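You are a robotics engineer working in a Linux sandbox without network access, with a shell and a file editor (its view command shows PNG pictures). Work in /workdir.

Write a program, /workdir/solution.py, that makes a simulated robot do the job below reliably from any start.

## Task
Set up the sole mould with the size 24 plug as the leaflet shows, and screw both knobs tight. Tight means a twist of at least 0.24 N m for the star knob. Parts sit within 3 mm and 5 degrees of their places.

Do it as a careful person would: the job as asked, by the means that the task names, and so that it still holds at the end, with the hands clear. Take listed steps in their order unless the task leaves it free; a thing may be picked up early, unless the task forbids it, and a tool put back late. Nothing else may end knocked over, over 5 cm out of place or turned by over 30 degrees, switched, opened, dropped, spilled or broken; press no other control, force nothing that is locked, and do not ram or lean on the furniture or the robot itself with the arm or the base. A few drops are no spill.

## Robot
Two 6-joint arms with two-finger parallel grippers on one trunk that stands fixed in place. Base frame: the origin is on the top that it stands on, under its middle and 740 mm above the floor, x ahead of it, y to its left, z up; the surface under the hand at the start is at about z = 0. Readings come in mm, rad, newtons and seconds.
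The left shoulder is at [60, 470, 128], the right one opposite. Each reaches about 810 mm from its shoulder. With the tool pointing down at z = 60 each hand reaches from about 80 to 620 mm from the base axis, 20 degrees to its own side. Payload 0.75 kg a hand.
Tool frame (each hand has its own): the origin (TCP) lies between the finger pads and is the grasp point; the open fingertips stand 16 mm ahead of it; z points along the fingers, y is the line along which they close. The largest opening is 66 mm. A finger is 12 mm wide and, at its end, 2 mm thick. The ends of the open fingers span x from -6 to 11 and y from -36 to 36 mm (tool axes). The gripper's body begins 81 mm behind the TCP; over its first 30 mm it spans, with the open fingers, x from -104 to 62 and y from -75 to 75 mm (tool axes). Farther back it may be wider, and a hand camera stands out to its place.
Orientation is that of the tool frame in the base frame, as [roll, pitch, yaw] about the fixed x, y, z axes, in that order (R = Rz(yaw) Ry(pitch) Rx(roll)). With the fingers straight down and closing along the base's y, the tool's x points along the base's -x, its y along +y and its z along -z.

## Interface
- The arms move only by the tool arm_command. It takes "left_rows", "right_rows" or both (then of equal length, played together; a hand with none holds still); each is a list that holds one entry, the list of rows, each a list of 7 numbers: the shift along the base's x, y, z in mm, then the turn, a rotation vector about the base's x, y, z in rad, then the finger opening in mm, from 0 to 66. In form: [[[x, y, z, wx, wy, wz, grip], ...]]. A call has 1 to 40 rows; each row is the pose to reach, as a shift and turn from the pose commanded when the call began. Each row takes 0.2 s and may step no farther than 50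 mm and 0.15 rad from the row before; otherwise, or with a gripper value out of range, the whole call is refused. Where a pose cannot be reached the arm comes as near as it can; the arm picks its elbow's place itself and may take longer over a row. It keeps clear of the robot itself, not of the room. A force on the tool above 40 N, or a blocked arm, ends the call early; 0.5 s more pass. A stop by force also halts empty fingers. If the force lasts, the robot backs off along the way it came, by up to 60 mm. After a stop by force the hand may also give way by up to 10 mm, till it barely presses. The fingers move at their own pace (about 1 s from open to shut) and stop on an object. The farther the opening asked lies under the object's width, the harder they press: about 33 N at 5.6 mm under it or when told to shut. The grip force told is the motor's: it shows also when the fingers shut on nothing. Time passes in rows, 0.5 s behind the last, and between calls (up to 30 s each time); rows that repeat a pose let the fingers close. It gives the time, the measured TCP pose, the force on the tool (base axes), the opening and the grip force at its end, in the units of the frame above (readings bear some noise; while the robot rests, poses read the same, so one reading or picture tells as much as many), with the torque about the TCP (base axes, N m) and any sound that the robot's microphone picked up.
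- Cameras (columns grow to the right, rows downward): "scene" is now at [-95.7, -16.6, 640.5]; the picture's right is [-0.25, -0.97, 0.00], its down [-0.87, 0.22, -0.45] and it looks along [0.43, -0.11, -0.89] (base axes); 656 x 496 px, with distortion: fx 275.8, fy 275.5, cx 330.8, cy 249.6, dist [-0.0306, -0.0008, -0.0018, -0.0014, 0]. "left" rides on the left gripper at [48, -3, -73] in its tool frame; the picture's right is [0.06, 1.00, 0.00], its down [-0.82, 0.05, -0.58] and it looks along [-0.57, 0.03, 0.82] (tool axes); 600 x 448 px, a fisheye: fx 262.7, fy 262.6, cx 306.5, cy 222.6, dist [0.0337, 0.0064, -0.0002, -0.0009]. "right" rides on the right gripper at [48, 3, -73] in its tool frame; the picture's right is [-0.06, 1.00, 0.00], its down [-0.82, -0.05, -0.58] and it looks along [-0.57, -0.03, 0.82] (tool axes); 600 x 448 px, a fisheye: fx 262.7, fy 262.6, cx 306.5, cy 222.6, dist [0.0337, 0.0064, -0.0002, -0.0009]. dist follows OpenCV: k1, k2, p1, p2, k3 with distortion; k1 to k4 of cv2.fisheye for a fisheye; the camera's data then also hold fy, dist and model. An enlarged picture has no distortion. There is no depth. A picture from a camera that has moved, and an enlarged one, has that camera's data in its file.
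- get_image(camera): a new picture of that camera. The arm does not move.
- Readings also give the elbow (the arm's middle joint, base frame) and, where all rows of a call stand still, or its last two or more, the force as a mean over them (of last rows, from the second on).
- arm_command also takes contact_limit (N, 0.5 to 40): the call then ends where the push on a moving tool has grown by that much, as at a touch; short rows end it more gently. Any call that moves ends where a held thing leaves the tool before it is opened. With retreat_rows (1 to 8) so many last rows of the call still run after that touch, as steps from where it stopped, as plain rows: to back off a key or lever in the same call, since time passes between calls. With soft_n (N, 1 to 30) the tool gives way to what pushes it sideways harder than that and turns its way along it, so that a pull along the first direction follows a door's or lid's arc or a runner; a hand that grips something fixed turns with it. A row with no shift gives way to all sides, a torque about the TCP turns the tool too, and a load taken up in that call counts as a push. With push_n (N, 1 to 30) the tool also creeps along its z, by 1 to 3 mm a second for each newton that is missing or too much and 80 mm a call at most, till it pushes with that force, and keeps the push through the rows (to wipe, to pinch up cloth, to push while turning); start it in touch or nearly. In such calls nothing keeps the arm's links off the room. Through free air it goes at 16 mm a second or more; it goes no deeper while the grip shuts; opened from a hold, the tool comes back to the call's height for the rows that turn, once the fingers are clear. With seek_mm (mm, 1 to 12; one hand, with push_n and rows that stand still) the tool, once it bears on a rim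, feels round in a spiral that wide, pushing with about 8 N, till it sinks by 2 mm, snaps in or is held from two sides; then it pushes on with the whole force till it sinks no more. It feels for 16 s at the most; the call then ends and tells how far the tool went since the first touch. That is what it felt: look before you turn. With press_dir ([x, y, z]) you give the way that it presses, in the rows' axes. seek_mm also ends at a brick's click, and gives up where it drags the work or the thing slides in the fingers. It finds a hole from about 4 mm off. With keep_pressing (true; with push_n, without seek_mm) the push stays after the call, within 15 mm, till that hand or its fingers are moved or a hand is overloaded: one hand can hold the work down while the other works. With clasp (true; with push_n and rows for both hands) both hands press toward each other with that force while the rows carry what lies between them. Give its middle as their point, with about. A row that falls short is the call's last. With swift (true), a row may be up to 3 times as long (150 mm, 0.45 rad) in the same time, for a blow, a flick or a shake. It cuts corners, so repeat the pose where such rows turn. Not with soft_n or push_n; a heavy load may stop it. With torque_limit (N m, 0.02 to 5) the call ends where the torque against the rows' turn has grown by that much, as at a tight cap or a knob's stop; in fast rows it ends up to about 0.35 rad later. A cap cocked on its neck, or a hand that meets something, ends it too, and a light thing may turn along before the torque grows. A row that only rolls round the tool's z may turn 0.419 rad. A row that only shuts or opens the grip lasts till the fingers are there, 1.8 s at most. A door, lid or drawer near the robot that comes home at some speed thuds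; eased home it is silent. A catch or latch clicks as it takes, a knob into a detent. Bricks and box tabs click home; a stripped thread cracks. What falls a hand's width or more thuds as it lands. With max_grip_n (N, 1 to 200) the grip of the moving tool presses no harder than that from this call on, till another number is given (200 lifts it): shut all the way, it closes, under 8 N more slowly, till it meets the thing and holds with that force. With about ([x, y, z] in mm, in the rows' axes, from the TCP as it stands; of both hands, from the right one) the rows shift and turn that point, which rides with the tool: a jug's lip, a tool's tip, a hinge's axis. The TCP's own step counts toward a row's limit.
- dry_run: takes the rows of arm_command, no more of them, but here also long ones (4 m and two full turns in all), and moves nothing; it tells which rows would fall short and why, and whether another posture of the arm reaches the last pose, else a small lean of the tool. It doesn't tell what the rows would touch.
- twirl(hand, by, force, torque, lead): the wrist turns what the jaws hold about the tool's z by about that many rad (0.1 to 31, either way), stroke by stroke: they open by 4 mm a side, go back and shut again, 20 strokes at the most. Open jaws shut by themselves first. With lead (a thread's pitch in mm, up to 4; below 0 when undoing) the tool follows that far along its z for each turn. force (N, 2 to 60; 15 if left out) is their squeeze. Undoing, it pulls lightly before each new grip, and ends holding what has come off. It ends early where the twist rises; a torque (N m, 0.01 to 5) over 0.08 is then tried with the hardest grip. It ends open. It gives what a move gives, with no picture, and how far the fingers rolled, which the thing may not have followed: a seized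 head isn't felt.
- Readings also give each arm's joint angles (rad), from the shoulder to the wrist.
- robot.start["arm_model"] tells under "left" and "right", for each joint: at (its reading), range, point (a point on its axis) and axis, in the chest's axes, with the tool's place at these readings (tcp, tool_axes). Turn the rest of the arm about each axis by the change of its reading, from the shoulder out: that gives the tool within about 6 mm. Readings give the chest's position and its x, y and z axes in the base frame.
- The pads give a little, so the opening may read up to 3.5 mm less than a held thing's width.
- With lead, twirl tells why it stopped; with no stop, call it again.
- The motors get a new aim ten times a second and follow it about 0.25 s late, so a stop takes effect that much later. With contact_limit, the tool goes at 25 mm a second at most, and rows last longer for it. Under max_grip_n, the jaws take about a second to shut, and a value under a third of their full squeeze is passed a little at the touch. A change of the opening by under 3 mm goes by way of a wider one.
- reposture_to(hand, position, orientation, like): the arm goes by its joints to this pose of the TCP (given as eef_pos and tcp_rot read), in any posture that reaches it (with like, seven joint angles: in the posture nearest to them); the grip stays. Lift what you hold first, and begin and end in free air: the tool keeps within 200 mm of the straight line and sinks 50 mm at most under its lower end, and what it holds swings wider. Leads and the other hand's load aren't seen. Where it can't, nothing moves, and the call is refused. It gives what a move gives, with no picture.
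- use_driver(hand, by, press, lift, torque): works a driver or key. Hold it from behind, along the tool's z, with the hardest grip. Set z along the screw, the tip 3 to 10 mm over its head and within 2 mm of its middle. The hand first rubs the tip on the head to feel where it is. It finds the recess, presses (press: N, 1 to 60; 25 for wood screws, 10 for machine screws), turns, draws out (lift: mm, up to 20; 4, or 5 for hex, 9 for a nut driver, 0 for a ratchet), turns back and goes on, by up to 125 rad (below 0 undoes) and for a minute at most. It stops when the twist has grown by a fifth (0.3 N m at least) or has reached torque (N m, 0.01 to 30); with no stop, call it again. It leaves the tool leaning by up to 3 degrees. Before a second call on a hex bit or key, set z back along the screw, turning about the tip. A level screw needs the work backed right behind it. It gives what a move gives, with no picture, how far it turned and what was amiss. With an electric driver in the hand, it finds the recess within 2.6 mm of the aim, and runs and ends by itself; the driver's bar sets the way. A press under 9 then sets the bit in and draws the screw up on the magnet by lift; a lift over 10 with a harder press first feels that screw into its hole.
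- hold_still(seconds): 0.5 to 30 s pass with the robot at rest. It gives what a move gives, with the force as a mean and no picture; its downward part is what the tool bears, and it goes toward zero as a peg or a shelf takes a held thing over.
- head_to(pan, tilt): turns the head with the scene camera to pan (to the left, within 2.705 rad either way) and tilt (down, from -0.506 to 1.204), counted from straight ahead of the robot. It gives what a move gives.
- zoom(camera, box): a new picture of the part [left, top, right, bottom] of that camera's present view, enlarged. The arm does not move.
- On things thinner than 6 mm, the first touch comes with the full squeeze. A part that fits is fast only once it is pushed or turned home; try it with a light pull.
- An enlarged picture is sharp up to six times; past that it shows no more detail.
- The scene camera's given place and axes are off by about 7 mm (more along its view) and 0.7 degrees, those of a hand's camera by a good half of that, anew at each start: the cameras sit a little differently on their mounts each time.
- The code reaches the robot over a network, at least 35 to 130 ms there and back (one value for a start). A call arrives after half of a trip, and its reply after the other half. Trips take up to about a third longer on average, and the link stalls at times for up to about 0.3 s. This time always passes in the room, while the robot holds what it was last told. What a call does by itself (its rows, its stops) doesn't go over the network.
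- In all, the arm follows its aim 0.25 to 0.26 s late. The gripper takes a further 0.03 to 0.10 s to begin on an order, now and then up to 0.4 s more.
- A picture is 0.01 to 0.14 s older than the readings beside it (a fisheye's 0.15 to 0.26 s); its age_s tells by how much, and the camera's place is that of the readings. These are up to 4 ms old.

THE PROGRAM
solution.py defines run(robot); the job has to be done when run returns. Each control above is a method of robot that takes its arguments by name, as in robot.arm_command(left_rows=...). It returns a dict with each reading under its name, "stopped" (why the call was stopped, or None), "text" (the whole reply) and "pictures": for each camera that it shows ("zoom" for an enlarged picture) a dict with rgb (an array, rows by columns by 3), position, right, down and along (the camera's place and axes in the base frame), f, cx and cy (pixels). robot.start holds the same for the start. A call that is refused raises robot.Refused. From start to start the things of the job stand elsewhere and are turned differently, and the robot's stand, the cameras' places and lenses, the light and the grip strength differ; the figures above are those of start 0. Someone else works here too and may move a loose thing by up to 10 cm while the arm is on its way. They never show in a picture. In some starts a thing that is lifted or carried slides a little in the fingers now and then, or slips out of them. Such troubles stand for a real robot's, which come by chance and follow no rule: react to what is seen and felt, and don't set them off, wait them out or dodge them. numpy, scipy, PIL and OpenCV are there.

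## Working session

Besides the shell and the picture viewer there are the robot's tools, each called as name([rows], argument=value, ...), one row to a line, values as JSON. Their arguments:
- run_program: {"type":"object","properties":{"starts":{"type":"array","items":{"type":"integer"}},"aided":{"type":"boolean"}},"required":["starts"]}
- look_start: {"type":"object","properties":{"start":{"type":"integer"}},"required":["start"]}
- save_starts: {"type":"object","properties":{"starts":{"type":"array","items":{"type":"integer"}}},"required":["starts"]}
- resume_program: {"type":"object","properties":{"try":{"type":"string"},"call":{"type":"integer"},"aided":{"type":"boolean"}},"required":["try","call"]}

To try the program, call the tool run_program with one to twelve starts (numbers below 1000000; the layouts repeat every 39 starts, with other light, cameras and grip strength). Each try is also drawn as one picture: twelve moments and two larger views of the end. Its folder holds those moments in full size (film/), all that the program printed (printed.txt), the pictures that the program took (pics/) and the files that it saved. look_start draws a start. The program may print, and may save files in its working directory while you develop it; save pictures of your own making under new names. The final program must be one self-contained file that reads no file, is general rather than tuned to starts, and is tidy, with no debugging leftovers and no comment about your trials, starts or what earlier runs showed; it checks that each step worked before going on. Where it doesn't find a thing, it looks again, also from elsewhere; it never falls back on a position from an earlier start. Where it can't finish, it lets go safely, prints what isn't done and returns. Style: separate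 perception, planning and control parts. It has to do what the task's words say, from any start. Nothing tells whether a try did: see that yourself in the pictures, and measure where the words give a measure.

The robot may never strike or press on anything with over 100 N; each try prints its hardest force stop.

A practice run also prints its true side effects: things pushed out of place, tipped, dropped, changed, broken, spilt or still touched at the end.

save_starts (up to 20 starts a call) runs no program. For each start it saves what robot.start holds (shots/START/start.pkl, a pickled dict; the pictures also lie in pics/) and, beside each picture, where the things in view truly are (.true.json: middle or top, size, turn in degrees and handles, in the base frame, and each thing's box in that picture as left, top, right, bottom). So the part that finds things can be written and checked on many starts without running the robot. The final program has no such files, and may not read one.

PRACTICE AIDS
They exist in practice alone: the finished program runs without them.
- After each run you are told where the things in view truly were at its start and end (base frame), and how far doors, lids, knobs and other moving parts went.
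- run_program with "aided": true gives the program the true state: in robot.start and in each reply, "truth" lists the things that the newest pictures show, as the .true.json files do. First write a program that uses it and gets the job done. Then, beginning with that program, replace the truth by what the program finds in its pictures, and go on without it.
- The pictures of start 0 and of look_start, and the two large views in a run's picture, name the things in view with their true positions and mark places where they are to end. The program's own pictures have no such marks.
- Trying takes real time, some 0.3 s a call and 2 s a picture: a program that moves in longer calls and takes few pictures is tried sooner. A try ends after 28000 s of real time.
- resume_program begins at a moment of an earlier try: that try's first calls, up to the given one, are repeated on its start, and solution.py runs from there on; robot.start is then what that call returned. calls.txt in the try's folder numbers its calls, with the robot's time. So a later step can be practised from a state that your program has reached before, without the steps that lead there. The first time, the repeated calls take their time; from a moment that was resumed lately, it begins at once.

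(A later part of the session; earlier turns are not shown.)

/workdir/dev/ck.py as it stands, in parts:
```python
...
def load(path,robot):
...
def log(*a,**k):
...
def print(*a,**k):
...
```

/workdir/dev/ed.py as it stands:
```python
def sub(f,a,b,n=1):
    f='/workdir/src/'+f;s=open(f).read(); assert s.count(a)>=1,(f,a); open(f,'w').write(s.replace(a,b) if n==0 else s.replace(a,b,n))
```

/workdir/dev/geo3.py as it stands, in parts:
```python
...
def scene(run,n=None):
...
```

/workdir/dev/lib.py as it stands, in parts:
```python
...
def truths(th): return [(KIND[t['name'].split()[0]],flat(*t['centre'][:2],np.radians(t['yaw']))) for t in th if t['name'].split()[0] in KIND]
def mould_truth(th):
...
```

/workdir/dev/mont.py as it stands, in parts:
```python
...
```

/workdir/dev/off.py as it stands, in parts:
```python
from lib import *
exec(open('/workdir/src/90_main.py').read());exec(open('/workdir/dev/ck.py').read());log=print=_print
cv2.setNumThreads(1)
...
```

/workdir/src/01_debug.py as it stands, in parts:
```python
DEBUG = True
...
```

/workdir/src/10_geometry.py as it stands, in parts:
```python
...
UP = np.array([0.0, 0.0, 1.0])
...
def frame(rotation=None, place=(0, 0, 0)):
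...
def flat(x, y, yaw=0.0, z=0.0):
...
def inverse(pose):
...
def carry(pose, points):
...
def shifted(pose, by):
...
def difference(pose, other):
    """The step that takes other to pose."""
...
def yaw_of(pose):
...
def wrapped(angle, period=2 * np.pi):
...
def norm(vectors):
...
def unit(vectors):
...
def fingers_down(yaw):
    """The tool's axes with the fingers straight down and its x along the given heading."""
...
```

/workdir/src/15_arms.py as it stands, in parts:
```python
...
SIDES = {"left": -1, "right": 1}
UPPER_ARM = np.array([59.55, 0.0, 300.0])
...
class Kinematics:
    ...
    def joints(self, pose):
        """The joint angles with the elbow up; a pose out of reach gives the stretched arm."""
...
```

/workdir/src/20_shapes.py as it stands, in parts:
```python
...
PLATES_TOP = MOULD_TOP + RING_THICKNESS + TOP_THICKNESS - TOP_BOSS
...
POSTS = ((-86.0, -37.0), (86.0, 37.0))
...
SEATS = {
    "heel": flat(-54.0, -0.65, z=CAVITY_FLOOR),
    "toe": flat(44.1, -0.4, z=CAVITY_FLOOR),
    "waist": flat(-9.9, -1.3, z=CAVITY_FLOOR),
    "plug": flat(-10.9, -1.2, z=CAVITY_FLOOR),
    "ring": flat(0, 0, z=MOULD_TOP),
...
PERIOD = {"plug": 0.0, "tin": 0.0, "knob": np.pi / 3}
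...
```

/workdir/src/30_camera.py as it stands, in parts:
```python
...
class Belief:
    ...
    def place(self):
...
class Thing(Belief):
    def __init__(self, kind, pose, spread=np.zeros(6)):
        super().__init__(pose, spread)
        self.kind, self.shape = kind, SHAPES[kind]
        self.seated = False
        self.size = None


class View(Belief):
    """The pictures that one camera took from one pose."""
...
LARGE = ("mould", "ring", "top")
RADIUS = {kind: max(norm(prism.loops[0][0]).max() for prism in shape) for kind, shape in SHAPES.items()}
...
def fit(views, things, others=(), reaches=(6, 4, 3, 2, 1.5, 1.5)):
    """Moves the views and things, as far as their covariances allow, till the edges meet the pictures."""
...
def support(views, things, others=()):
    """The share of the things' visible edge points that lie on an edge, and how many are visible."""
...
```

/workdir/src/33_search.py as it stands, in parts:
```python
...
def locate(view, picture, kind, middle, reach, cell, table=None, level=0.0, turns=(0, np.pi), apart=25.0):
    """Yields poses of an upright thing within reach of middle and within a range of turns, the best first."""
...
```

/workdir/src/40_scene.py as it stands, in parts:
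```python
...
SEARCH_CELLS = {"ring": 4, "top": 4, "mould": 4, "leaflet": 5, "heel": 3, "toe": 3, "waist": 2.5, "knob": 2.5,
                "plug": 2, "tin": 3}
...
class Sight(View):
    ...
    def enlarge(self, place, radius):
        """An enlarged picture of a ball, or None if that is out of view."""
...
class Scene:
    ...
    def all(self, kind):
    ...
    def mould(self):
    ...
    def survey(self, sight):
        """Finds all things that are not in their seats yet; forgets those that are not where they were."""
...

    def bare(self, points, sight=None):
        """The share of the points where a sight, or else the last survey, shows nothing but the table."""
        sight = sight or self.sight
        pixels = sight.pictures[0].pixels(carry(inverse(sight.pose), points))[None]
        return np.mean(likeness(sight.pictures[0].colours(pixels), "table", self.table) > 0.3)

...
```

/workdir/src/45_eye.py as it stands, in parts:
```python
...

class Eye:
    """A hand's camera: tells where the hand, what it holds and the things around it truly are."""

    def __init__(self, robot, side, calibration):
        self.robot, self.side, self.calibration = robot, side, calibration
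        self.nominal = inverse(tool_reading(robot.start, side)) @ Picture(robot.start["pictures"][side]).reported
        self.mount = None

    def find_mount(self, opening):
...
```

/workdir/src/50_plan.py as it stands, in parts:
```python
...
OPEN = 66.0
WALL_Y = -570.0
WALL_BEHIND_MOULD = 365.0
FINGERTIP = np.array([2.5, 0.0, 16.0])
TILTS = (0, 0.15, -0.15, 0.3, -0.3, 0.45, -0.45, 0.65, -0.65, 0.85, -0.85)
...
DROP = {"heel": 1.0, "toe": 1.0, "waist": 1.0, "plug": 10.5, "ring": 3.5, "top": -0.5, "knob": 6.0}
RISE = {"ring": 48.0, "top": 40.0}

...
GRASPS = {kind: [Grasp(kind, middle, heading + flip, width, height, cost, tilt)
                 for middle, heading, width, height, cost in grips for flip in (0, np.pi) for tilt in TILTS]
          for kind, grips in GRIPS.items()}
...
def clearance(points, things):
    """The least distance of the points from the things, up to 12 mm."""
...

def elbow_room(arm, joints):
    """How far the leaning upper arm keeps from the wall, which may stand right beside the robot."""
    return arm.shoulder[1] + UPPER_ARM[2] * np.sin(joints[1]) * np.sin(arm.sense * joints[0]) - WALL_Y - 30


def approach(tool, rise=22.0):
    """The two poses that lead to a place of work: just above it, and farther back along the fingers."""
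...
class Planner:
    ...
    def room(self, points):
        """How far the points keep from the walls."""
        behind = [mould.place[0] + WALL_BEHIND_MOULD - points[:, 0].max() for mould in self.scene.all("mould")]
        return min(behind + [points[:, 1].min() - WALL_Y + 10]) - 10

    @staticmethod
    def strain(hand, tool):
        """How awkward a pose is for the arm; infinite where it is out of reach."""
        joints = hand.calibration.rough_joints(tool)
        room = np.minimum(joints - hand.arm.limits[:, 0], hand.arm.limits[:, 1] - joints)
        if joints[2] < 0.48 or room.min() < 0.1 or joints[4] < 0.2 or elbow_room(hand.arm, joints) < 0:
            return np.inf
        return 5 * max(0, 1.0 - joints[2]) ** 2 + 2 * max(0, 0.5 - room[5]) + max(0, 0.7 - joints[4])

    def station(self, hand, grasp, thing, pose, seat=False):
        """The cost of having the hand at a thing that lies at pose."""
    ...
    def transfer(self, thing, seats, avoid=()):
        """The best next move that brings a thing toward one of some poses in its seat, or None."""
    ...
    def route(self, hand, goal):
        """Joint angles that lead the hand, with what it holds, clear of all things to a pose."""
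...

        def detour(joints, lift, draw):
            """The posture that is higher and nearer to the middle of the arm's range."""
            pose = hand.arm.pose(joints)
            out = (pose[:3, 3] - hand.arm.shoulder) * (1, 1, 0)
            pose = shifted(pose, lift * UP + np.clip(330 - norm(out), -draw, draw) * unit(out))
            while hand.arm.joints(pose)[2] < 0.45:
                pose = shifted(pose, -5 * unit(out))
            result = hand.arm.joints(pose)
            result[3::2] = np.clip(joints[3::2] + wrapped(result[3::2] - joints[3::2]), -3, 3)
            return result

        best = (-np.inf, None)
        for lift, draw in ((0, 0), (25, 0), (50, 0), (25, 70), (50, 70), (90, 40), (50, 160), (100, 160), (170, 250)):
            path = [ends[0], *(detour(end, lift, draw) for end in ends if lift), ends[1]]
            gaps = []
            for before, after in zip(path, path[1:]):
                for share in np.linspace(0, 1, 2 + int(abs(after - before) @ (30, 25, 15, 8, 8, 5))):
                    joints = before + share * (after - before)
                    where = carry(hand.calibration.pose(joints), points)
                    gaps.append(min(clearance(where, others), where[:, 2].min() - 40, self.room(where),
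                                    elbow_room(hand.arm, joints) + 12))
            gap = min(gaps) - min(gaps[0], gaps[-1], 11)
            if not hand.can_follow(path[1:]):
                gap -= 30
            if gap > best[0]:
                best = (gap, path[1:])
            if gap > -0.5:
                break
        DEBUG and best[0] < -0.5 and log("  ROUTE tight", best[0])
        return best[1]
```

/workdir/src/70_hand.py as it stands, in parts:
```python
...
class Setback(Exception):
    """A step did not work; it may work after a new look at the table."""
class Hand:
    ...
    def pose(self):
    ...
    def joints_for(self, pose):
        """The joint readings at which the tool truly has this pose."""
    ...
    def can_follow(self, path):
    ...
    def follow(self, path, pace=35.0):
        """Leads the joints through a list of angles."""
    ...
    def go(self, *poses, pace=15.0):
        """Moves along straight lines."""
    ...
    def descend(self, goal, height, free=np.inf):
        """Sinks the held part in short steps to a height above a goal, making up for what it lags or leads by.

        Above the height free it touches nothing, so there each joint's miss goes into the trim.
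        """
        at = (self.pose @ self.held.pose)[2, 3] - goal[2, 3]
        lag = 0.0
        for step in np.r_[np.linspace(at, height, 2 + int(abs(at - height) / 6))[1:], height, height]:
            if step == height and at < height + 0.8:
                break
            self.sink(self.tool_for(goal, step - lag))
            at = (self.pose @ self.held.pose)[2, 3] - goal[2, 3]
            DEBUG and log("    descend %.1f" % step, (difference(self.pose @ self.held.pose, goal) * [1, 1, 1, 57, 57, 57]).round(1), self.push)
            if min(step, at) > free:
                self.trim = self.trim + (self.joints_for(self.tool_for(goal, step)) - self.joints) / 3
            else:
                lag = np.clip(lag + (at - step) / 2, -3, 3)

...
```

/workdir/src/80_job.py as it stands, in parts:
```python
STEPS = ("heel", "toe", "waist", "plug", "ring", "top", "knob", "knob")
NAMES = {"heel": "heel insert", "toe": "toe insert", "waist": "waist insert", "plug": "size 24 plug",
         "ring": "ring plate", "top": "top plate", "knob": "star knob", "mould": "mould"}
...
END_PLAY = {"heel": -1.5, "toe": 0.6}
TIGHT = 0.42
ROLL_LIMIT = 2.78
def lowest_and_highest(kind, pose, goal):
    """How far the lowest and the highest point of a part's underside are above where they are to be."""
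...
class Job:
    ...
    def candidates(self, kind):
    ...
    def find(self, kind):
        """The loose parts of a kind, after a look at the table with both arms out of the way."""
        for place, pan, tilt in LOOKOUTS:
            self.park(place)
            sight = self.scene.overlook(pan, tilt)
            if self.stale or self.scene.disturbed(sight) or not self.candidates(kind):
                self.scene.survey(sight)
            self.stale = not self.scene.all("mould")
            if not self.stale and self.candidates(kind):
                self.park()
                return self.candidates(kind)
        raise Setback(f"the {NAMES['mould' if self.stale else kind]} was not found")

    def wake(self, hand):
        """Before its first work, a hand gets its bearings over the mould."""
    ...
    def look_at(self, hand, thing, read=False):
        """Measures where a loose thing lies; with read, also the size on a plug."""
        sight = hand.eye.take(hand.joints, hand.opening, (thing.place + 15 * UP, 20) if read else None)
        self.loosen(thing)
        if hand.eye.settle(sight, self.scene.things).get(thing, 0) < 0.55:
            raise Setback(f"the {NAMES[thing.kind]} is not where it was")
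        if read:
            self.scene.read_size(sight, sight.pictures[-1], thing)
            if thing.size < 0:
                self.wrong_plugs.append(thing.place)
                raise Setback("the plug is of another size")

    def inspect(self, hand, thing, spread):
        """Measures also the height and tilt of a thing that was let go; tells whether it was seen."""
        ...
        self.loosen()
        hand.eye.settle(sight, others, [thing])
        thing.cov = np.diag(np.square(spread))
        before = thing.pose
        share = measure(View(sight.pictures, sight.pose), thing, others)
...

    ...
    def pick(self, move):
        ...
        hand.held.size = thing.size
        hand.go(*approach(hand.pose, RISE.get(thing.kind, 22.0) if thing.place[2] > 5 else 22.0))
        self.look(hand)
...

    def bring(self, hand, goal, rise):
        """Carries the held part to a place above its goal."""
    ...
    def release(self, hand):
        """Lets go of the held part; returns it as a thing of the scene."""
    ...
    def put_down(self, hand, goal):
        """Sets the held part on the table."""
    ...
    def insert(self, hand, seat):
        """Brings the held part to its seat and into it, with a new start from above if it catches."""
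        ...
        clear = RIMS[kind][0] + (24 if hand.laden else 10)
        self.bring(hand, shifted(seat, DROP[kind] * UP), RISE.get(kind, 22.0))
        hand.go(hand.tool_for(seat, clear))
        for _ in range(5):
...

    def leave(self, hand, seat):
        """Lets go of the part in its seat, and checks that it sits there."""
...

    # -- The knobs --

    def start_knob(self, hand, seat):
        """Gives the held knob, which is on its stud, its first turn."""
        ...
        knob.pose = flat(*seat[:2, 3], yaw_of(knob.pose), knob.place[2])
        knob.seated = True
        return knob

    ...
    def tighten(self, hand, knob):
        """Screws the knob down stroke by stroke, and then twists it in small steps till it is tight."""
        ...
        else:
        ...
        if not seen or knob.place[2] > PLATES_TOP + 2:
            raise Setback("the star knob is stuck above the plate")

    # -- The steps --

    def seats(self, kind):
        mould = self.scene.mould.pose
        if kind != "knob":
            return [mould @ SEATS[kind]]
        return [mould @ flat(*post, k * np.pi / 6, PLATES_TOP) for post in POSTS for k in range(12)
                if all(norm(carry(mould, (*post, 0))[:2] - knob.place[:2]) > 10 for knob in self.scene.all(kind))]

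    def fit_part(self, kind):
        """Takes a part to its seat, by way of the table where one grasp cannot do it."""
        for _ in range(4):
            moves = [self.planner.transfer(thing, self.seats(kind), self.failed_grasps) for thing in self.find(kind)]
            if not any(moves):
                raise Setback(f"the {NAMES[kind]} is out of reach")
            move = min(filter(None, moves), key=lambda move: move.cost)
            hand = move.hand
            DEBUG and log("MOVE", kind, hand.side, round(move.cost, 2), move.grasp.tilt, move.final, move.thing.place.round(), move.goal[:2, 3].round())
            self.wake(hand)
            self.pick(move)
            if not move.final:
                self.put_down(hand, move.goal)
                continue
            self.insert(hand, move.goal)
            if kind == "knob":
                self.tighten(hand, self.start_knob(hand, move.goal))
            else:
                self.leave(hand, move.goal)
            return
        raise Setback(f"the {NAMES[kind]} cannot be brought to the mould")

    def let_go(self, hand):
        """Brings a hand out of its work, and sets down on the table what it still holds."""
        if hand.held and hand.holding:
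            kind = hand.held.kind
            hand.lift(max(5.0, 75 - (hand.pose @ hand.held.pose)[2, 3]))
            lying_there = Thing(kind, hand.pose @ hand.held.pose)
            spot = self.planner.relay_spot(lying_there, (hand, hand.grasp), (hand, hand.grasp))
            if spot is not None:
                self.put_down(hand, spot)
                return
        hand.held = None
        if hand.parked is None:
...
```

```bash
cd /workdir; cat > dev/p2.py <<'EOF'
from lib import *
import lib,time
cv2.setNumThreads(1)
class R:
    Refused=KeyError
    def dry_run(s,**k): return {'text':'every row'}
msgs=[]
lib.log=lambda *a: msgs.append(a)
def goto(j,h,T,tag,out):
    msgs.clear();p=j.planner.route(h,T);h.joints=p[-1];h.command=h.joints
    if msgs: out.append('%s[%s]'%(tag,' '.join(str(np.round(x,0)) if not isinstance(x,str) else x for x in msgs[0][1:])))
for s in map(int,sys.argv[1:]):
    r=R();r.start=pickle.load(open(f'shots/{s}/start.pkl','rb'));th=json.load(open(f'shots/{s}/pics/000_scene.true.json'))['things']
    j=Job(r);S=j.scene;S.bare=lambda p:1;T=truths(th)
    try: M=mould_truth(th)
    except: continue
    out=[];t0=time.time()
    def park(h): goto(j,h,frame(fingers_down(np.pi),(290,-450*SIDES[h.side],300)),'park',out)
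    for h in j.hands: park(h)
    S.things=[Thing(k,p) for k,p in T]+[Thing('mould',M)]+[Thing('leaflet',flat(*t['centre'][:2],np.radians(t['yaw']+90))@flat(-84,0)) for t in th if 'leaf' in t['name']]
    woke=set()
    for kind in STEPS:
        c=[t for t in S.all(kind) if not t.seated and (kind!='plug' or abs(yaw_of(t.pose)+np.pi/2)>1e-6)]
        if not c: out.append(kind+'?');continue
        for _ in range(3):
            ms=[m for m in(j.planner.transfer(t,j.seats(kind)) for t in c) if m]
            if not ms: out.append(kind+' NONE');break
            m=min(ms,key=lambda m:m.cost);h=m.hand;t=m.thing;c=[t]
            if h not in woke:
                woke.add(h)
                for T in j.planner.bearings(h) if hasattr(j.planner,'bearings') else [frame(fingers_down(np.pi+a*SIDES[h.side]),M[:3,3]+(-70,-90*SIDES[h.side],z)) for a,z in((0.7,130),(-0.5,110),(1.7,120))]: goto(j,h,T,'wake',out)
            h.grip=h.opening=m.grasp.opening;goto(j,h,approach(t.pose@m.grasp.entry)[1],kind+'-to',out)
            S.things.remove(t);h.held=Thing(kind,inverse(m.grasp.tool));h.grip=0;h.opening=m.grasp.width;h.joints=h.joints_for(approach(t.pose@m.grasp.tool)[1])
            goto(j,h,approach(shifted(m.goal,DROP[kind]*UP*m.final)@m.grasp.tool,RISE.get(kind,22.) if m.final else 22.)[1],kind+'-carry',out)
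            h.held=None;t.pose=m.goal;S.things.append(t);h.opening=h.grip=m.grasp.opening;park(h)
            if m.final: t.seated=True;break
            out.append(kind+'>')
    print(s,'%.0fs'%(time.time()-t0),' '.join(out),flush=True)
EOF
export OMP_NUM_THREADS=1 OPENBLAS_NUM_THREADS=1; (python3 dev/p2.py $(seq 0 2 38) > /tmp/p2a.txt 2>&1 &  python3 dev/p2.py $(seq 1 2 38) > /tmp/p2b.txt 2>&1; wait); sort -n /tmp/p2a.txt /tmp/p2b.txt
```

```text
0 15s toe-to[-25.0] toe-carry[-27.0]
1 16s knob>
2 13s waist>
3 15s knob>
4 27s waist-carry[-12.0] knob-carry[-39.0] knob>
5 11s knob>
6 11s knob>
7 14s knob>
8 11s top NONE
9 20s knob-to[-4.0] knob>
10 24s heel> knob>
11 13s knob>
12 17s knob>
13 13s 
14 18s knob>
15 21s plug> top-to[-11.0] knob>
16 19s knob>
17 14s knob>
18 16s knob>
19 17s knob>
20 14s 
21 30s knob>
22 20s knob>
23 22s knob>
24 14s 
25 23s ring>
26 15s knob>
27 38s knob>
28 25s knob-carry[-39.0] knob>
29 10s 
30 13s 
31 18s waist> knob>
32 14s plug-carry[-26.0]
33 18s knob>
34 10s 
35 10s 
36 9s plug-carry[-32.0]
37 12s 
38 16s toe-carry[-12.0] knob>
```

```bash
cd /workdir; python3 - <<'EOF'
import json
for s in (8,0,4,28,32,36,15):
    th=json.load(open(f'shots/{s}/pics/000_scene.true.json'))['things']
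    print(s,[(t['name'][:5],t['centre'][:2],t['yaw']) for t in th])
EOF
cp src/50_plan.py /tmp/50.py; python3 - <<'EOF'
import sys;sys.path.insert(0,'/workdir/dev')
from ed import sub
sub('50_plan.py','''            gap = min(gaps) - min''','''                    if gaps[-1]<=min(gaps): why=([(o.kind,round(clearance(where,[o]))) for o in others if clearance(where,[o])<11], round(where[:, 2].min() - 40), round(self.room(where)), round(elbow_room(hand.arm, joints) + 12),round(share,1))
            if min(gaps)<0 and lift==170: print(hand.side,np.round(ends,1).tolist(),why)
            gap = min(gaps) - min''')
EOF
export OMP_NUM_THREADS=1 OPENBLAS_NUM_THREADS=1; (python3 dev/p2.py 0 4 15 > /tmp/p2a.txt 2>&1 &  python3 dev/p2.py 28 32 36 38 > /tmp/p2b.txt 2>&1; wait); cat /tmp/p2a.txt /tmp/p2b.txt; cp /tmp/50.py src/50_plan.py
```

```text
8 [('heel ', [197.0, -150.0], 30.0), ('waist', [467.0, 119.0], 39.0), ('toe i', [105.0, 150.0], 157.0), ('size ', [106.0, -281.0], -7.0), ('ring ', [356.0, 338.0], -32.0), ('top p', [337.0, -535.0], -158.0), ('star ', [228.0, -18.0], -13.0), ('star ', [435.0, -227.0], 80.0), ('mould', [620.0, -8.0], -89.0), ('size ', [255.0, -380.0], -90.0), ('size ', [310.0, -410.0], -90.0)]
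0 [('heel ', [117.0, -73.0], -141.0), ('waist', [257.0, 147.0], 8.0), ('toe i', [79.0, 221.0], 75.0), ('size ', [126.0, -267.0], -141.0), ('ring ', [437.0, 267.0], -6.0), ('top p', [338.0, -398.0], -77.0), ('star ', [135.0, -171.0], -150.0), ('star ', [184.0, -254.0], -93.0), ('mould', [512.0, -33.0], -90.0), ('size ', [155.0, -380.0], -90.0), ('size ', [210.0, -410.0], -90.0)]
4 [('heel ', [139.0, -34.0], -64.0), ('waist', [57.0, 192.0], -83.0), ('toe i', [337.0, 419.0], -22.0), ('size ', [90.0, -116.0], -161.0), ('ring ', [317.0, 222.0], -176.0), ('top p', [409.0, -305.0], 94.0), ('star ', [238.0, -189.0], 170.0), ('star ', [89.0, -310.0], 162.0), ('mould', [552.0, 100.0], -86.0), ('size ', [205.0, -330.0], -90.0), ('size ', [260.0, -360.0], -90.0)]
28 [('heel ', [95.0, -70.0], 54.0), ('waist', [166.0, 161.0], -37.0), ('toe i', [126.0, 336.0], -137.0), ('size ', [360.0, -227.0], -167.0), ('ring ', [424.0, 251.0], 22.0), ('top p', [370.0, -403.0], 84.0), ('star ', [169.0, -254.0], -82.0), ('star ', [39.0, -290.0], -84.0), ('mould', [563.0, -73.0], -87.0), ('size ', [205.0, -380.0], -90.0), ('size ', [260.0, -410.0], -90.0)]
32 [('heel ', [348.0, 159.0], 51.0), ('waist', [129.0, -149.0], 12.0), ('toe i', [69.0, 287.0], 89.0), ('size ', [9.0, -264.0], 11.0), ('ring ', [404.0, 349.0], -155.0), ('top p', [342.0, -417.0], -100.0), ('star ', [294.0, -206.0], -26.0), ('star ', [224.0, -272.0], -128.0), ('seale', [545.0, -420.0], -78.0), ('size ', [210.0, -360.0], -90.0), ('size ', [155.0, -330.0], -90.0), ('mould', [534.0, -20.0], -90.0)]
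36 [('heel ', [273.0, 239.0], 94.0), ('waist', [215.0, 23.0], 10.0), ('toe i', [249.0, 441.0], -2.0), ('size ', [90.0, -300.0], -124.0), ('ring ', [394.0, 318.0], 86.0), ('top p', [452.0, -371.0], -15.0), ('star ', [244.0, -347.0], -92.0), ('star ', [127.0, 7.0], 16.0), ('mould', [596.0, -36.0], -92.0), ('size ', [255.0, -280.0], -90.0), ('size ', [310.0, -310.0], -90.0)]
15 [('heel ', [316.0, 233.0], -15.0), ('waist', [156.0, 202.0], -22.0), ('toe i', [274.0, 466.0], 4.0), ('size ', [155.0, -379.0], -71.0), ('ring ', [508.0, 302.0], 7.0), ('top p', [414.0, -410.0], -95.0), ('star ', [315.0, -203.0], 169.0), ('star ', [98.0, -316.0], -106.0), ('mould', [573.0, -4.0], -80.0), ('size ', [255.0, -330.0], -90.0), ('size ', [310.0, -360.0], -90.0)]
left [[1.3, 0.4, 1.4, 0.0, 1.4, -0.4], [1.6, -0.0, 2.1, -0.1, 1.3, -0.2]] ([('pole', -19)], 194, 457, 994, np.float64(0.0))
left [[1.6, 0.1, 2.0, -0.1, 1.3, -0.2], [1.2, 0.7, 1.0, 0.1, 1.2, 2.7]] ([('pole', -29)], 182, 465, 1002, np.float64(0.1))
0 21s toe-to[-25.0] toe-carry[-27.0]
left [[1.6, -0.1, 2.2, 0.0, 1.0, 0.1], [1.1, 0.7, 0.9, -0.0, 1.5, -0.5]] ([('pole', -4)], 188, 519, 1050, np.float64(0.0))
right [[1.5, -0.1, 2.3, -0.1, 1.4, -0.2], [1.5, 0.8, 0.9, -0.4, 1.7, -1.0]] ([('pole', -31)], 80, 464, 244, np.float64(0.7))
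4 31s waist-carry[-12.0] knob-carry[-39.0] knob>
right [[0.1, -0.4, 1.7, -0.0, 1.8, 0.1], [0.1, 0.1, 1.9, 0.2, 1.1, 1.6]] ([], 309, -3, 82, np.float64(0.6))
15 31s plug> top-to[-11.0] knob>
right [[1.7, -0.2, 2.3, 0.0, 1.3, 0.0], [1.4, 0.7, 1.1, -0.1, 1.7, -0.3]] ([('pole', -30)], 185, 378, 112, np.float64(0.1))
28 30s knob-carry[-39.0] knob>
right [[1.8, -0.2, 2.3, 0.0, 1.2, 0.0], [1.1, 0.6, 1.1, 0.1, 1.5, 1.1]] ([('pole', -29)], 193, 361, 79, np.float64(0.3))
32 19s plug-carry[-26.0]
right [[1.8, -0.2, 2.4, -0.3, 1.3, -0.6], [1.2, 0.7, 0.9, -0.4, 1.3, -1.9]] ([('pole', -30)], 178, 353, 102, np.float64(1.0))
36 16s plug-carry[-32.0]
left [[1.7, 0.1, 2.0, -0.4, 1.3, 2.4], [1.0, 0.8, 0.8, 0.3, 1.1, -0.6]] ([('pole', -2)], 139, 539, 1004, np.float64(0.8))
38 16s toe-carry[-12.0] knob>
```

```bash
cd /workdir; python3 - <<'EOF'
import sys;sys.path.insert(0,'/workdir/dev')
from ed import sub
f='50_plan.py'
sub(f,'WALL_Y = -570.0\nWALL_BEHIND_MOULD = 365.0\n','''# The mould is bolted down near a corner of the room; the walls are this far behind it and to its right.
CORNER_FROM_MOULD = np.array([365.0, -600.0])
NEAREST_CORNER = np.array([630.0, -570.0])
''')
sub(f,'''def elbow_room(arm, joints):
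    """How far the leaning upper arm keeps from the wall, which may stand right beside the robot."""
    return arm.shoulder[1] + UPPER_ARM[2] * np.sin(joints[1]) * np.sin(arm.sense * joints[0]) - WALL_Y - 30


''','')
sub(f,'''        """How far the points keep from the walls."""
        behind = [mould.place[0] + WALL_BEHIND_MOULD - points[:, 0].max() for mould in self.scene.all("mould")]
        return min(behind + [points[:, 1].min() - WALL_Y + 10]) - 10

    @staticmethod
    def strain(hand, tool):''','''        """How far the points keep from the walls, less a margin."""
        corner = self.scene.mould.place[:2] + CORNER_FROM_MOULD if self.scene.all("mould") else NEAREST_CORNER
        return min(corner[0] - points[:, 0].max(), points[:, 1].min() - corner[1]) - 10

    def elbow_room(self, arm, joints):
        """How far the leaning upper arm keeps from the wall, which may stand right beside the robot."""
        heading = arm.sense * joints[0]
        lean = UPPER_ARM[2] * np.sin(joints[1]) * np.array([[np.cos(heading), np.sin(heading), 0]])
        return self.room(arm.shoulder + lean) - 20

    def strain(self, hand, tool):''')
sub(f,'or elbow_room(hand.arm, joints) < 0','or self.elbow_room(hand.arm, joints) < 0')
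sub(f,'  elbow_room(hand.arm, joints) + 12','  self.elbow_room(hand.arm, joints) + 12')
sub(f,'''def detour(joints, lift, draw):
            """The posture that is higher and nearer to the middle of the arm's range."""''','''def detour(joints, lift, draw, swing):
            """The posture that is higher, nearer to the middle of the arm's range and swung away from the trunk."""''')
sub(f,'''            return result
''','''            result[0] = min(result[0], swing)
            return result
''')
sub(f,'''        for lift, draw in ((0, 0), (25, 0), (50, 0), (25, 70), (50, 70), (90, 40), (50, 160), (100, 160), (170, 250)):
            path = [ends[0], *(detour(end, lift, draw) for end in ends if lift), ends[1]]''','''        for lift, draw, swing in DETOURS:
            path = [ends[0], *(detour(end, lift, draw, swing) for end in ends if lift), ends[1]]''')
sub(f,'if not hand.can_follow(path[1:]):','if gap > best[0] and not hand.can_follow(path[1:]):')
sub(f,'''RISE = {''','''# Ways round: how far to rise and to draw the arm in or out, and how far the waist may swing toward the trunk.
DETOURS = ((0, 0, 3), (25, 0, 3), (50, 0, 3), (15, 0, 1.35), (25, 70, 3), (25, 0, 1.15), (50, 70, 3), (50, 0, 0.95),
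           (90, 40, 3), (50, 70, 1.1), (50, 160, 3), (100, 70, 0.9), (100, 160, 1.0), (170, 250, 0.8))
RISE = {''')

# look past the top plate
sub('80_job.py','''        self.bring(hand, shifted(seat, DROP[kind] * UP), RISE.get(kind, 22.0))
''','''        goal = shifted(seat, DROP[kind] * UP)
        if kind == "top":
            # The plate hides the mould from the hand's camera, so this gets its bearings beside it first.
            self.bring(hand, shifted(goal, (-65, 0, 0)), RISE[kind] - 25)
        else:
            self.bring(hand, goal, RISE.get(kind, 22.0))
''')
sub('70_hand.py','''        lag = 0.0
''','''        lag, push = 0.0, self.push
''')
sub('70_hand.py','if step == height and at < height + 0.8:','if step == height and (at < height + 0.8 or at < height + 3 and self.push > push + 5):')
EOF
export OMP_NUM_THREADS=1 OPENBLAS_NUM_THREADS=1; (python3 dev/p2.py $(seq 0 2 38) > /tmp/p2a.txt 2>&1 &  python3 dev/p2.py $(seq 1 2 38) > /tmp/p2b.txt 2>&1; wait); sort -n /tmp/p2a.txt /tmp/p2b.txt | grep -E "\[|NONE|Error|\?"
```

```text
8 15s top-to[-1.0]
```

```bash
cd /workdir; wc -l /tmp/p2a.txt /tmp/p2b.txt; sort -n /tmp/p2a.txt /tmp/p2b.txt | grep -E "\[|NONE|Error|\?"; grep -n "DETOURS\|CORNER" src/50_plan.py | head; ls runs | tail -3; sed -n '/def fit_part/,$p' src/80_job.py
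```

```text
 20 /tmp/p2a.txt
 19 /tmp/p2b.txt
 39 total
8 15s top-to[-1.0]
7:CORNER_FROM_MOULD = np.array([365.0, -600.0])
8:NEAREST_CORNER = np.array([630.0, -570.0])
29:DETOURS = ((0, 0, 3), (25, 0, 3), (50, 0, 3), (15, 0, 1.35), (25, 70, 3), (25, 0, 1.15), (50, 70, 3), (50, 0, 0.95),
105:        corner = self.scene.mould.place[:2] + CORNER_FROM_MOULD if self.scene.all("mould") else NEAREST_CORNER
211:        for lift, draw, swing in DETOURS:
032_start1
033_start1
034_start1
    def fit_part(self, kind):
        """Takes a part to its seat, by way of the table where one grasp cannot do it."""
        for _ in range(4):
            moves = [self.planner.transfer(thing, self.seats(kind), self.failed_grasps) for thing in self.find(kind)]
            if not any(moves):
                raise Setback(f"the {NAMES[kind]} is out of reach")
            move = min(filter(None, moves), key=lambda move: move.cost)
            hand = move.hand
            DEBUG and log("MOVE", kind, hand.side, round(move.cost, 2), move.grasp.tilt, move.final, move.thing.place.round(), move.goal[:2, 3].round())
            self.wake(hand)
            self.pick(move)
            if not move.final:
                self.put_down(hand, move.goal)
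                continue
            self.insert(hand, move.goal)
            if kind == "knob":
                self.tighten(hand, self.start_knob(hand, move.goal))
            else:
                self.leave(hand, move.goal)
            return
        raise Setback(f"the {NAMES[kind]} cannot be brought to the mould")

    def let_go(self, hand):
        """Brings a hand out of its work, and sets down on the table what it still holds."""
        if hand.held and hand.holding:
            kind = hand.held.kind
            hand.lift(max(5.0, 75 - (hand.pose @ hand.held.pose)[2, 3]))
            lying_there = Thing(kind, hand.pose @ hand.held.pose)
            spot = self.planner.relay_spot(lying_there, (hand, hand.grasp), (hand, hand.grasp))
            if spot is not None:
                self.put_down(hand, spot)
                return
        hand.held = None
        if hand.parked is None:
            hand.set_grip(min(OPEN, max(hand.grip, hand.opening + 12)))
            hand.lift(max(5.0, 100 - hand.pose[2, 3]))

    def recover(self):
        self.stale = True
        for hand in self.hands:
            for _ in range(3):
                try:
                    self.let_go(hand)
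                    break
                except Setback as why:
                    print("While letting go:", why)

    def work(self):
        """Does the steps in their order, each with several attempts; tells whether all were done."""
        setbacks = 0
        while self.done < len(STEPS) and setbacks < 6:
            try:
                self.fit_part(STEPS[self.done])
                print("Done:", NAMES[STEPS[self.done]])
                self.done, setbacks = self.done + 1, 0
                self.failed_grasps.clear()
                DEBUG and CHECKPOINT(self)
            except (Setback, self.robot.Refused) as why:
                print("Setback:", why)
                setbacks += 1
                self.recover()
        return self.done == len(STEPS)
```

```bash
cd /workdir; python3 - <<'EOF'
import sys;sys.path.insert(0,'/workdir/dev')
from ed import sub
sub('30_camera.py','        self.seated = False\n','        self.seated = self.tight = False\n')
sub('40_scene.py','''    def bare(self''','''    def search_aloft(self, sight, kind):
        """Looks for a part on the mould and on the plates that lie about; its height and tilt stay in doubt."""
        finds = []
        for base in [thing for thing in self.things if thing.kind in LARGE and not thing.seated]:
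            level = max(thing.place[2] + thing.shape[0].top for thing in self.things
                        if thing is base or (thing.seated and thing.kind in LARGE and base.kind == "mould"))
            picture = sight.enlarge(base.place + level * UP, RADIUS[base.kind] + 20 + 60 * (kind in LARGE))
            if picture:
                reach = 70 if kind in LARGE else RADIUS[base.kind]
                found = locate(sight, picture, kind, base.place, reach, SEARCH_CELLS[kind] / 2, self.table, level)
                for _, (pose, score) in zip(range(3), found):
                    flips = (0, np.pi) if kind in LARGE else (0,)
                    finds += [(score, *self.pin_down(sight, picture, kind, pose @ flat(0, 0, flip))) for flip in flips]
        DEBUG and log("aloft", kind, [(round(a, 2), round(b, 2), c.place.round()) for a, b, c in finds])
        finds = [(score + share, thing) for score, share, thing in finds if score > 0.55 and share > 0.5
                 and all(norm((thing.place - other.place)[:2]) > 12 for other in self.all(kind))]
        if finds:
            self.things.append(max(finds, key=lambda find: find[0])[1])
            self.things[-1].size = 1.0

    def pin_down(self, sight, picture, kind, pose):
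        """Fits a thing that may lie higher or lower than it seems; returns the share of edges met and the thing."""
        ray = unit(pose[:3, 3] - sight.place)
        doubt = np.diag(np.square([1.5, 1.5, 1.5] + [0.03 if kind in LARGE else 0.08] * 2 + [0.04]))
        doubt[:3, :3] += 7 ** 2 * np.outer(ray, ray)
        thing, view = Thing(kind, pose, doubt), View([picture], sight.pose)
        fit([view], [thing], reaches=(5, 4, 3, 2, 1.5))
        thing.cov = doubt
        return support([view], [thing])[0], thing

    def bare(self''')
sub('45_eye.py','''class Eye:''','''class Eye:''')
f='80_job.py'
sub(f,'''                self.scene.survey(sight)
            self.stale = not self.scene.all("mould")
''','''                self.scene.survey(sight)
            self.stale = not self.scene.all("mould")
            if not self.stale and not self.candidates(kind):
                self.scene.search_aloft(sight, kind)
''')
sub(f,'''        """Measures where a loose thing lies; with read, also the size on a plug."""
''','''        """Measures where a loose thing lies; with read, also the size on a plug."""
        if thing.place[2] > 3:
            if not self.inspect(hand, thing, (1.5, 1.5, 1.5, 0.04, 0.04, 0.03)):
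                raise Setback(f"the {NAMES[thing.kind]} is not where it was")
            return
''')
sub(f,'thing.cov = np.diag(np.square(spread))\n        before','thing.cov = spread if np.ndim(spread) == 2 else np.diag(np.square(spread))\n        before')
s=open('/workdir/src/'+f).read()
a=s.index('    def leave(');b=s.index('    # -- The knobs')
s=s[:a]+'''    def sits(self, thing):
        """Notes and tells whether a thing that was measured lies in its seat."""
        seat = min(self.seats(thing.kind), key=lambda seat: norm(seat[:3, 3] - thing.place))
        low, high = lowest_and_highest(thing.kind, thing.pose, seat)
        DEBUG and log("  sits", thing.kind, round(low, 1), round(high, 1), (difference(thing.pose, seat) * [1, 1, 1, 57, 57, 57]).round(1))
        thing.seated = (high < PROUD.get(thing.kind, 2.5) and norm((thing.place - seat[:3, 3])[:2]) < 2.8
                        and (thing.kind in PERIOD or abs(wrapped(yaw_of(thing.pose) - yaw_of(seat))) < 0.08))
        if thing.seated:
            thing.pose = flat(*thing.place[:2], yaw_of(thing.pose), (thing.pose if thing.kind == "knob" else seat)[2, 3])
        return thing.seated

    def leave(self, hand, seat):
        """Lets go of the part in its seat, and checks that it sits there."""
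        thing = self.release(hand)
        thing.pose = flat(*thing.place[:2], yaw_of(thing.pose), seat[2, 3])
        hand.go(*approach(hand.pose, 16.0))
        spread = (0.5, 0.5, 3, 0.01, 0.01, 0) if thing.kind == "plug" else (0.8, 0.8, 1.2, 0.02, 0.02, 0.015)
        if not (self.inspect(hand, thing, spread) and self.sits(thing)):
            raise Setback(f"the {NAMES[thing.kind]} does not sit in its place")

    def visit(self, thing):
        """Has a hand look closely at a part that lies on the mould or on a plate; returns that hand."""
        doubt, level = thing.cov, flat(*thing.place[:2], yaw_of(thing.pose), thing.place[2] + 8)
        cost, hand, grasp = min(((self.planner.station(hand, grasp, thing, level, True), hand, grasp)
                                 for hand in self.hands for grasp in GRASPS[thing.kind]), key=lambda option: option[0])
        if cost == np.inf:
            raise Setback(f"the {NAMES[thing.kind]} is out of reach")
        self.wake(hand)
        hand.grip = max(grasp.opening, 50)
        hand.follow(self.planner.route(hand, approach(level @ grasp.tool, 12.0)[1]))
        if not self.inspect(hand, thing, doubt):
            raise Setback(f"the {NAMES[thing.kind]} is not where it seemed")
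        return hand

'''+s[b:]
a=s.index('    def seats(');b=s.index('    def let_go(')
s=s[:a]+'''    def seats(self, kind):
        """The poses in which a part of a kind can be set in."""
        mould = self.scene.mould.pose
        if kind != "knob":
            return [mould @ SEATS[kind]]
        taken = [knob.place[:2] for knob in self.scene.all(kind) if knob.tight]
        return [mould @ flat(*post, k * np.pi / 6, PLATES_TOP) for post in POSTS for k in range(12)
                if all(norm(carry(mould, (*post, 0))[:2] - place) > 10 for place in taken)]

    def plan(self, things):
        seats = self.seats(things[0].kind)
        moves = [self.planner.transfer(thing, seats, self.failed_grasps) for thing in things]
        if not any(moves):
            raise Setback(f"the {NAMES[things[0].kind]} is out of reach")
        move = min(filter(None, moves), key=lambda move: move.cost)
        DEBUG and log("MOVE", move.thing.kind, move.hand.side, round(move.cost, 2), move.grasp.tilt, move.final, move.thing.place.round(), move.goal[:2, 3].round())
        return move

    def fit_part(self, kind):
        """Takes a part to its seat, by way of the table where one grasp cannot do it."""
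        for _ in range(4):
            things = self.find(kind)
            for thing in [thing for thing in things if thing.place[2] > 3]:
                hand = self.visit(thing)
                if self.sits(thing):
                    return self.tighten(hand, thing) if kind == "knob" else None
                self.park()
                things = [thing]
            move = self.plan(things)
            self.wake(move.hand)
            self.pick(move)
            if not move.final:
                self.put_down(move.hand, move.goal)
                continue
            self.insert(move.hand, move.goal)
            if kind == "knob":
                return self.tighten(move.hand, self.start_knob(move.hand, move.goal))
            return self.leave(move.hand, move.goal)
        raise Setback(f"the {NAMES[kind]} cannot be brought to the mould")

'''+s[b:]
open('/workdir/src/'+f,'w').write(s)
sub(f,'''        knob.seated = True
        return knob''','''        return knob''')
sub(f,'''            raise Setback("the star knob is stuck above the plate")
''','''            raise Setback("the star knob is stuck above the plate")
        knob.seated = knob.tight = True
''')
sub(f,'''TIGHT = 0.42''','''# How far a part's underside may seem to stand above its seat; a knob has only to be on its thread.
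PROUD = {"plug": 5.0, "knob": 10.5}
TIGHT = 0.42''')
sub(f,'''            if not self.stale and not self.candidates(kind):
''','''            if not self.stale and len(self.candidates(kind)) < STEPS[self.done:].count(kind):
''')
sub(f,'''        hand.go(*approach(hand.pose, RISE.get(thing.kind, 22.0) if thing.place[2] > 5 else 22.0))''',
'''        hand.go(*approach(hand.pose, RISE.get(thing.kind, 22.0) if thing.place[2] > 3 else 22.0))''')
EOF
dev/build.sh dev/ck.py; python3 -c "import solution"
```

```text
(no output)
```

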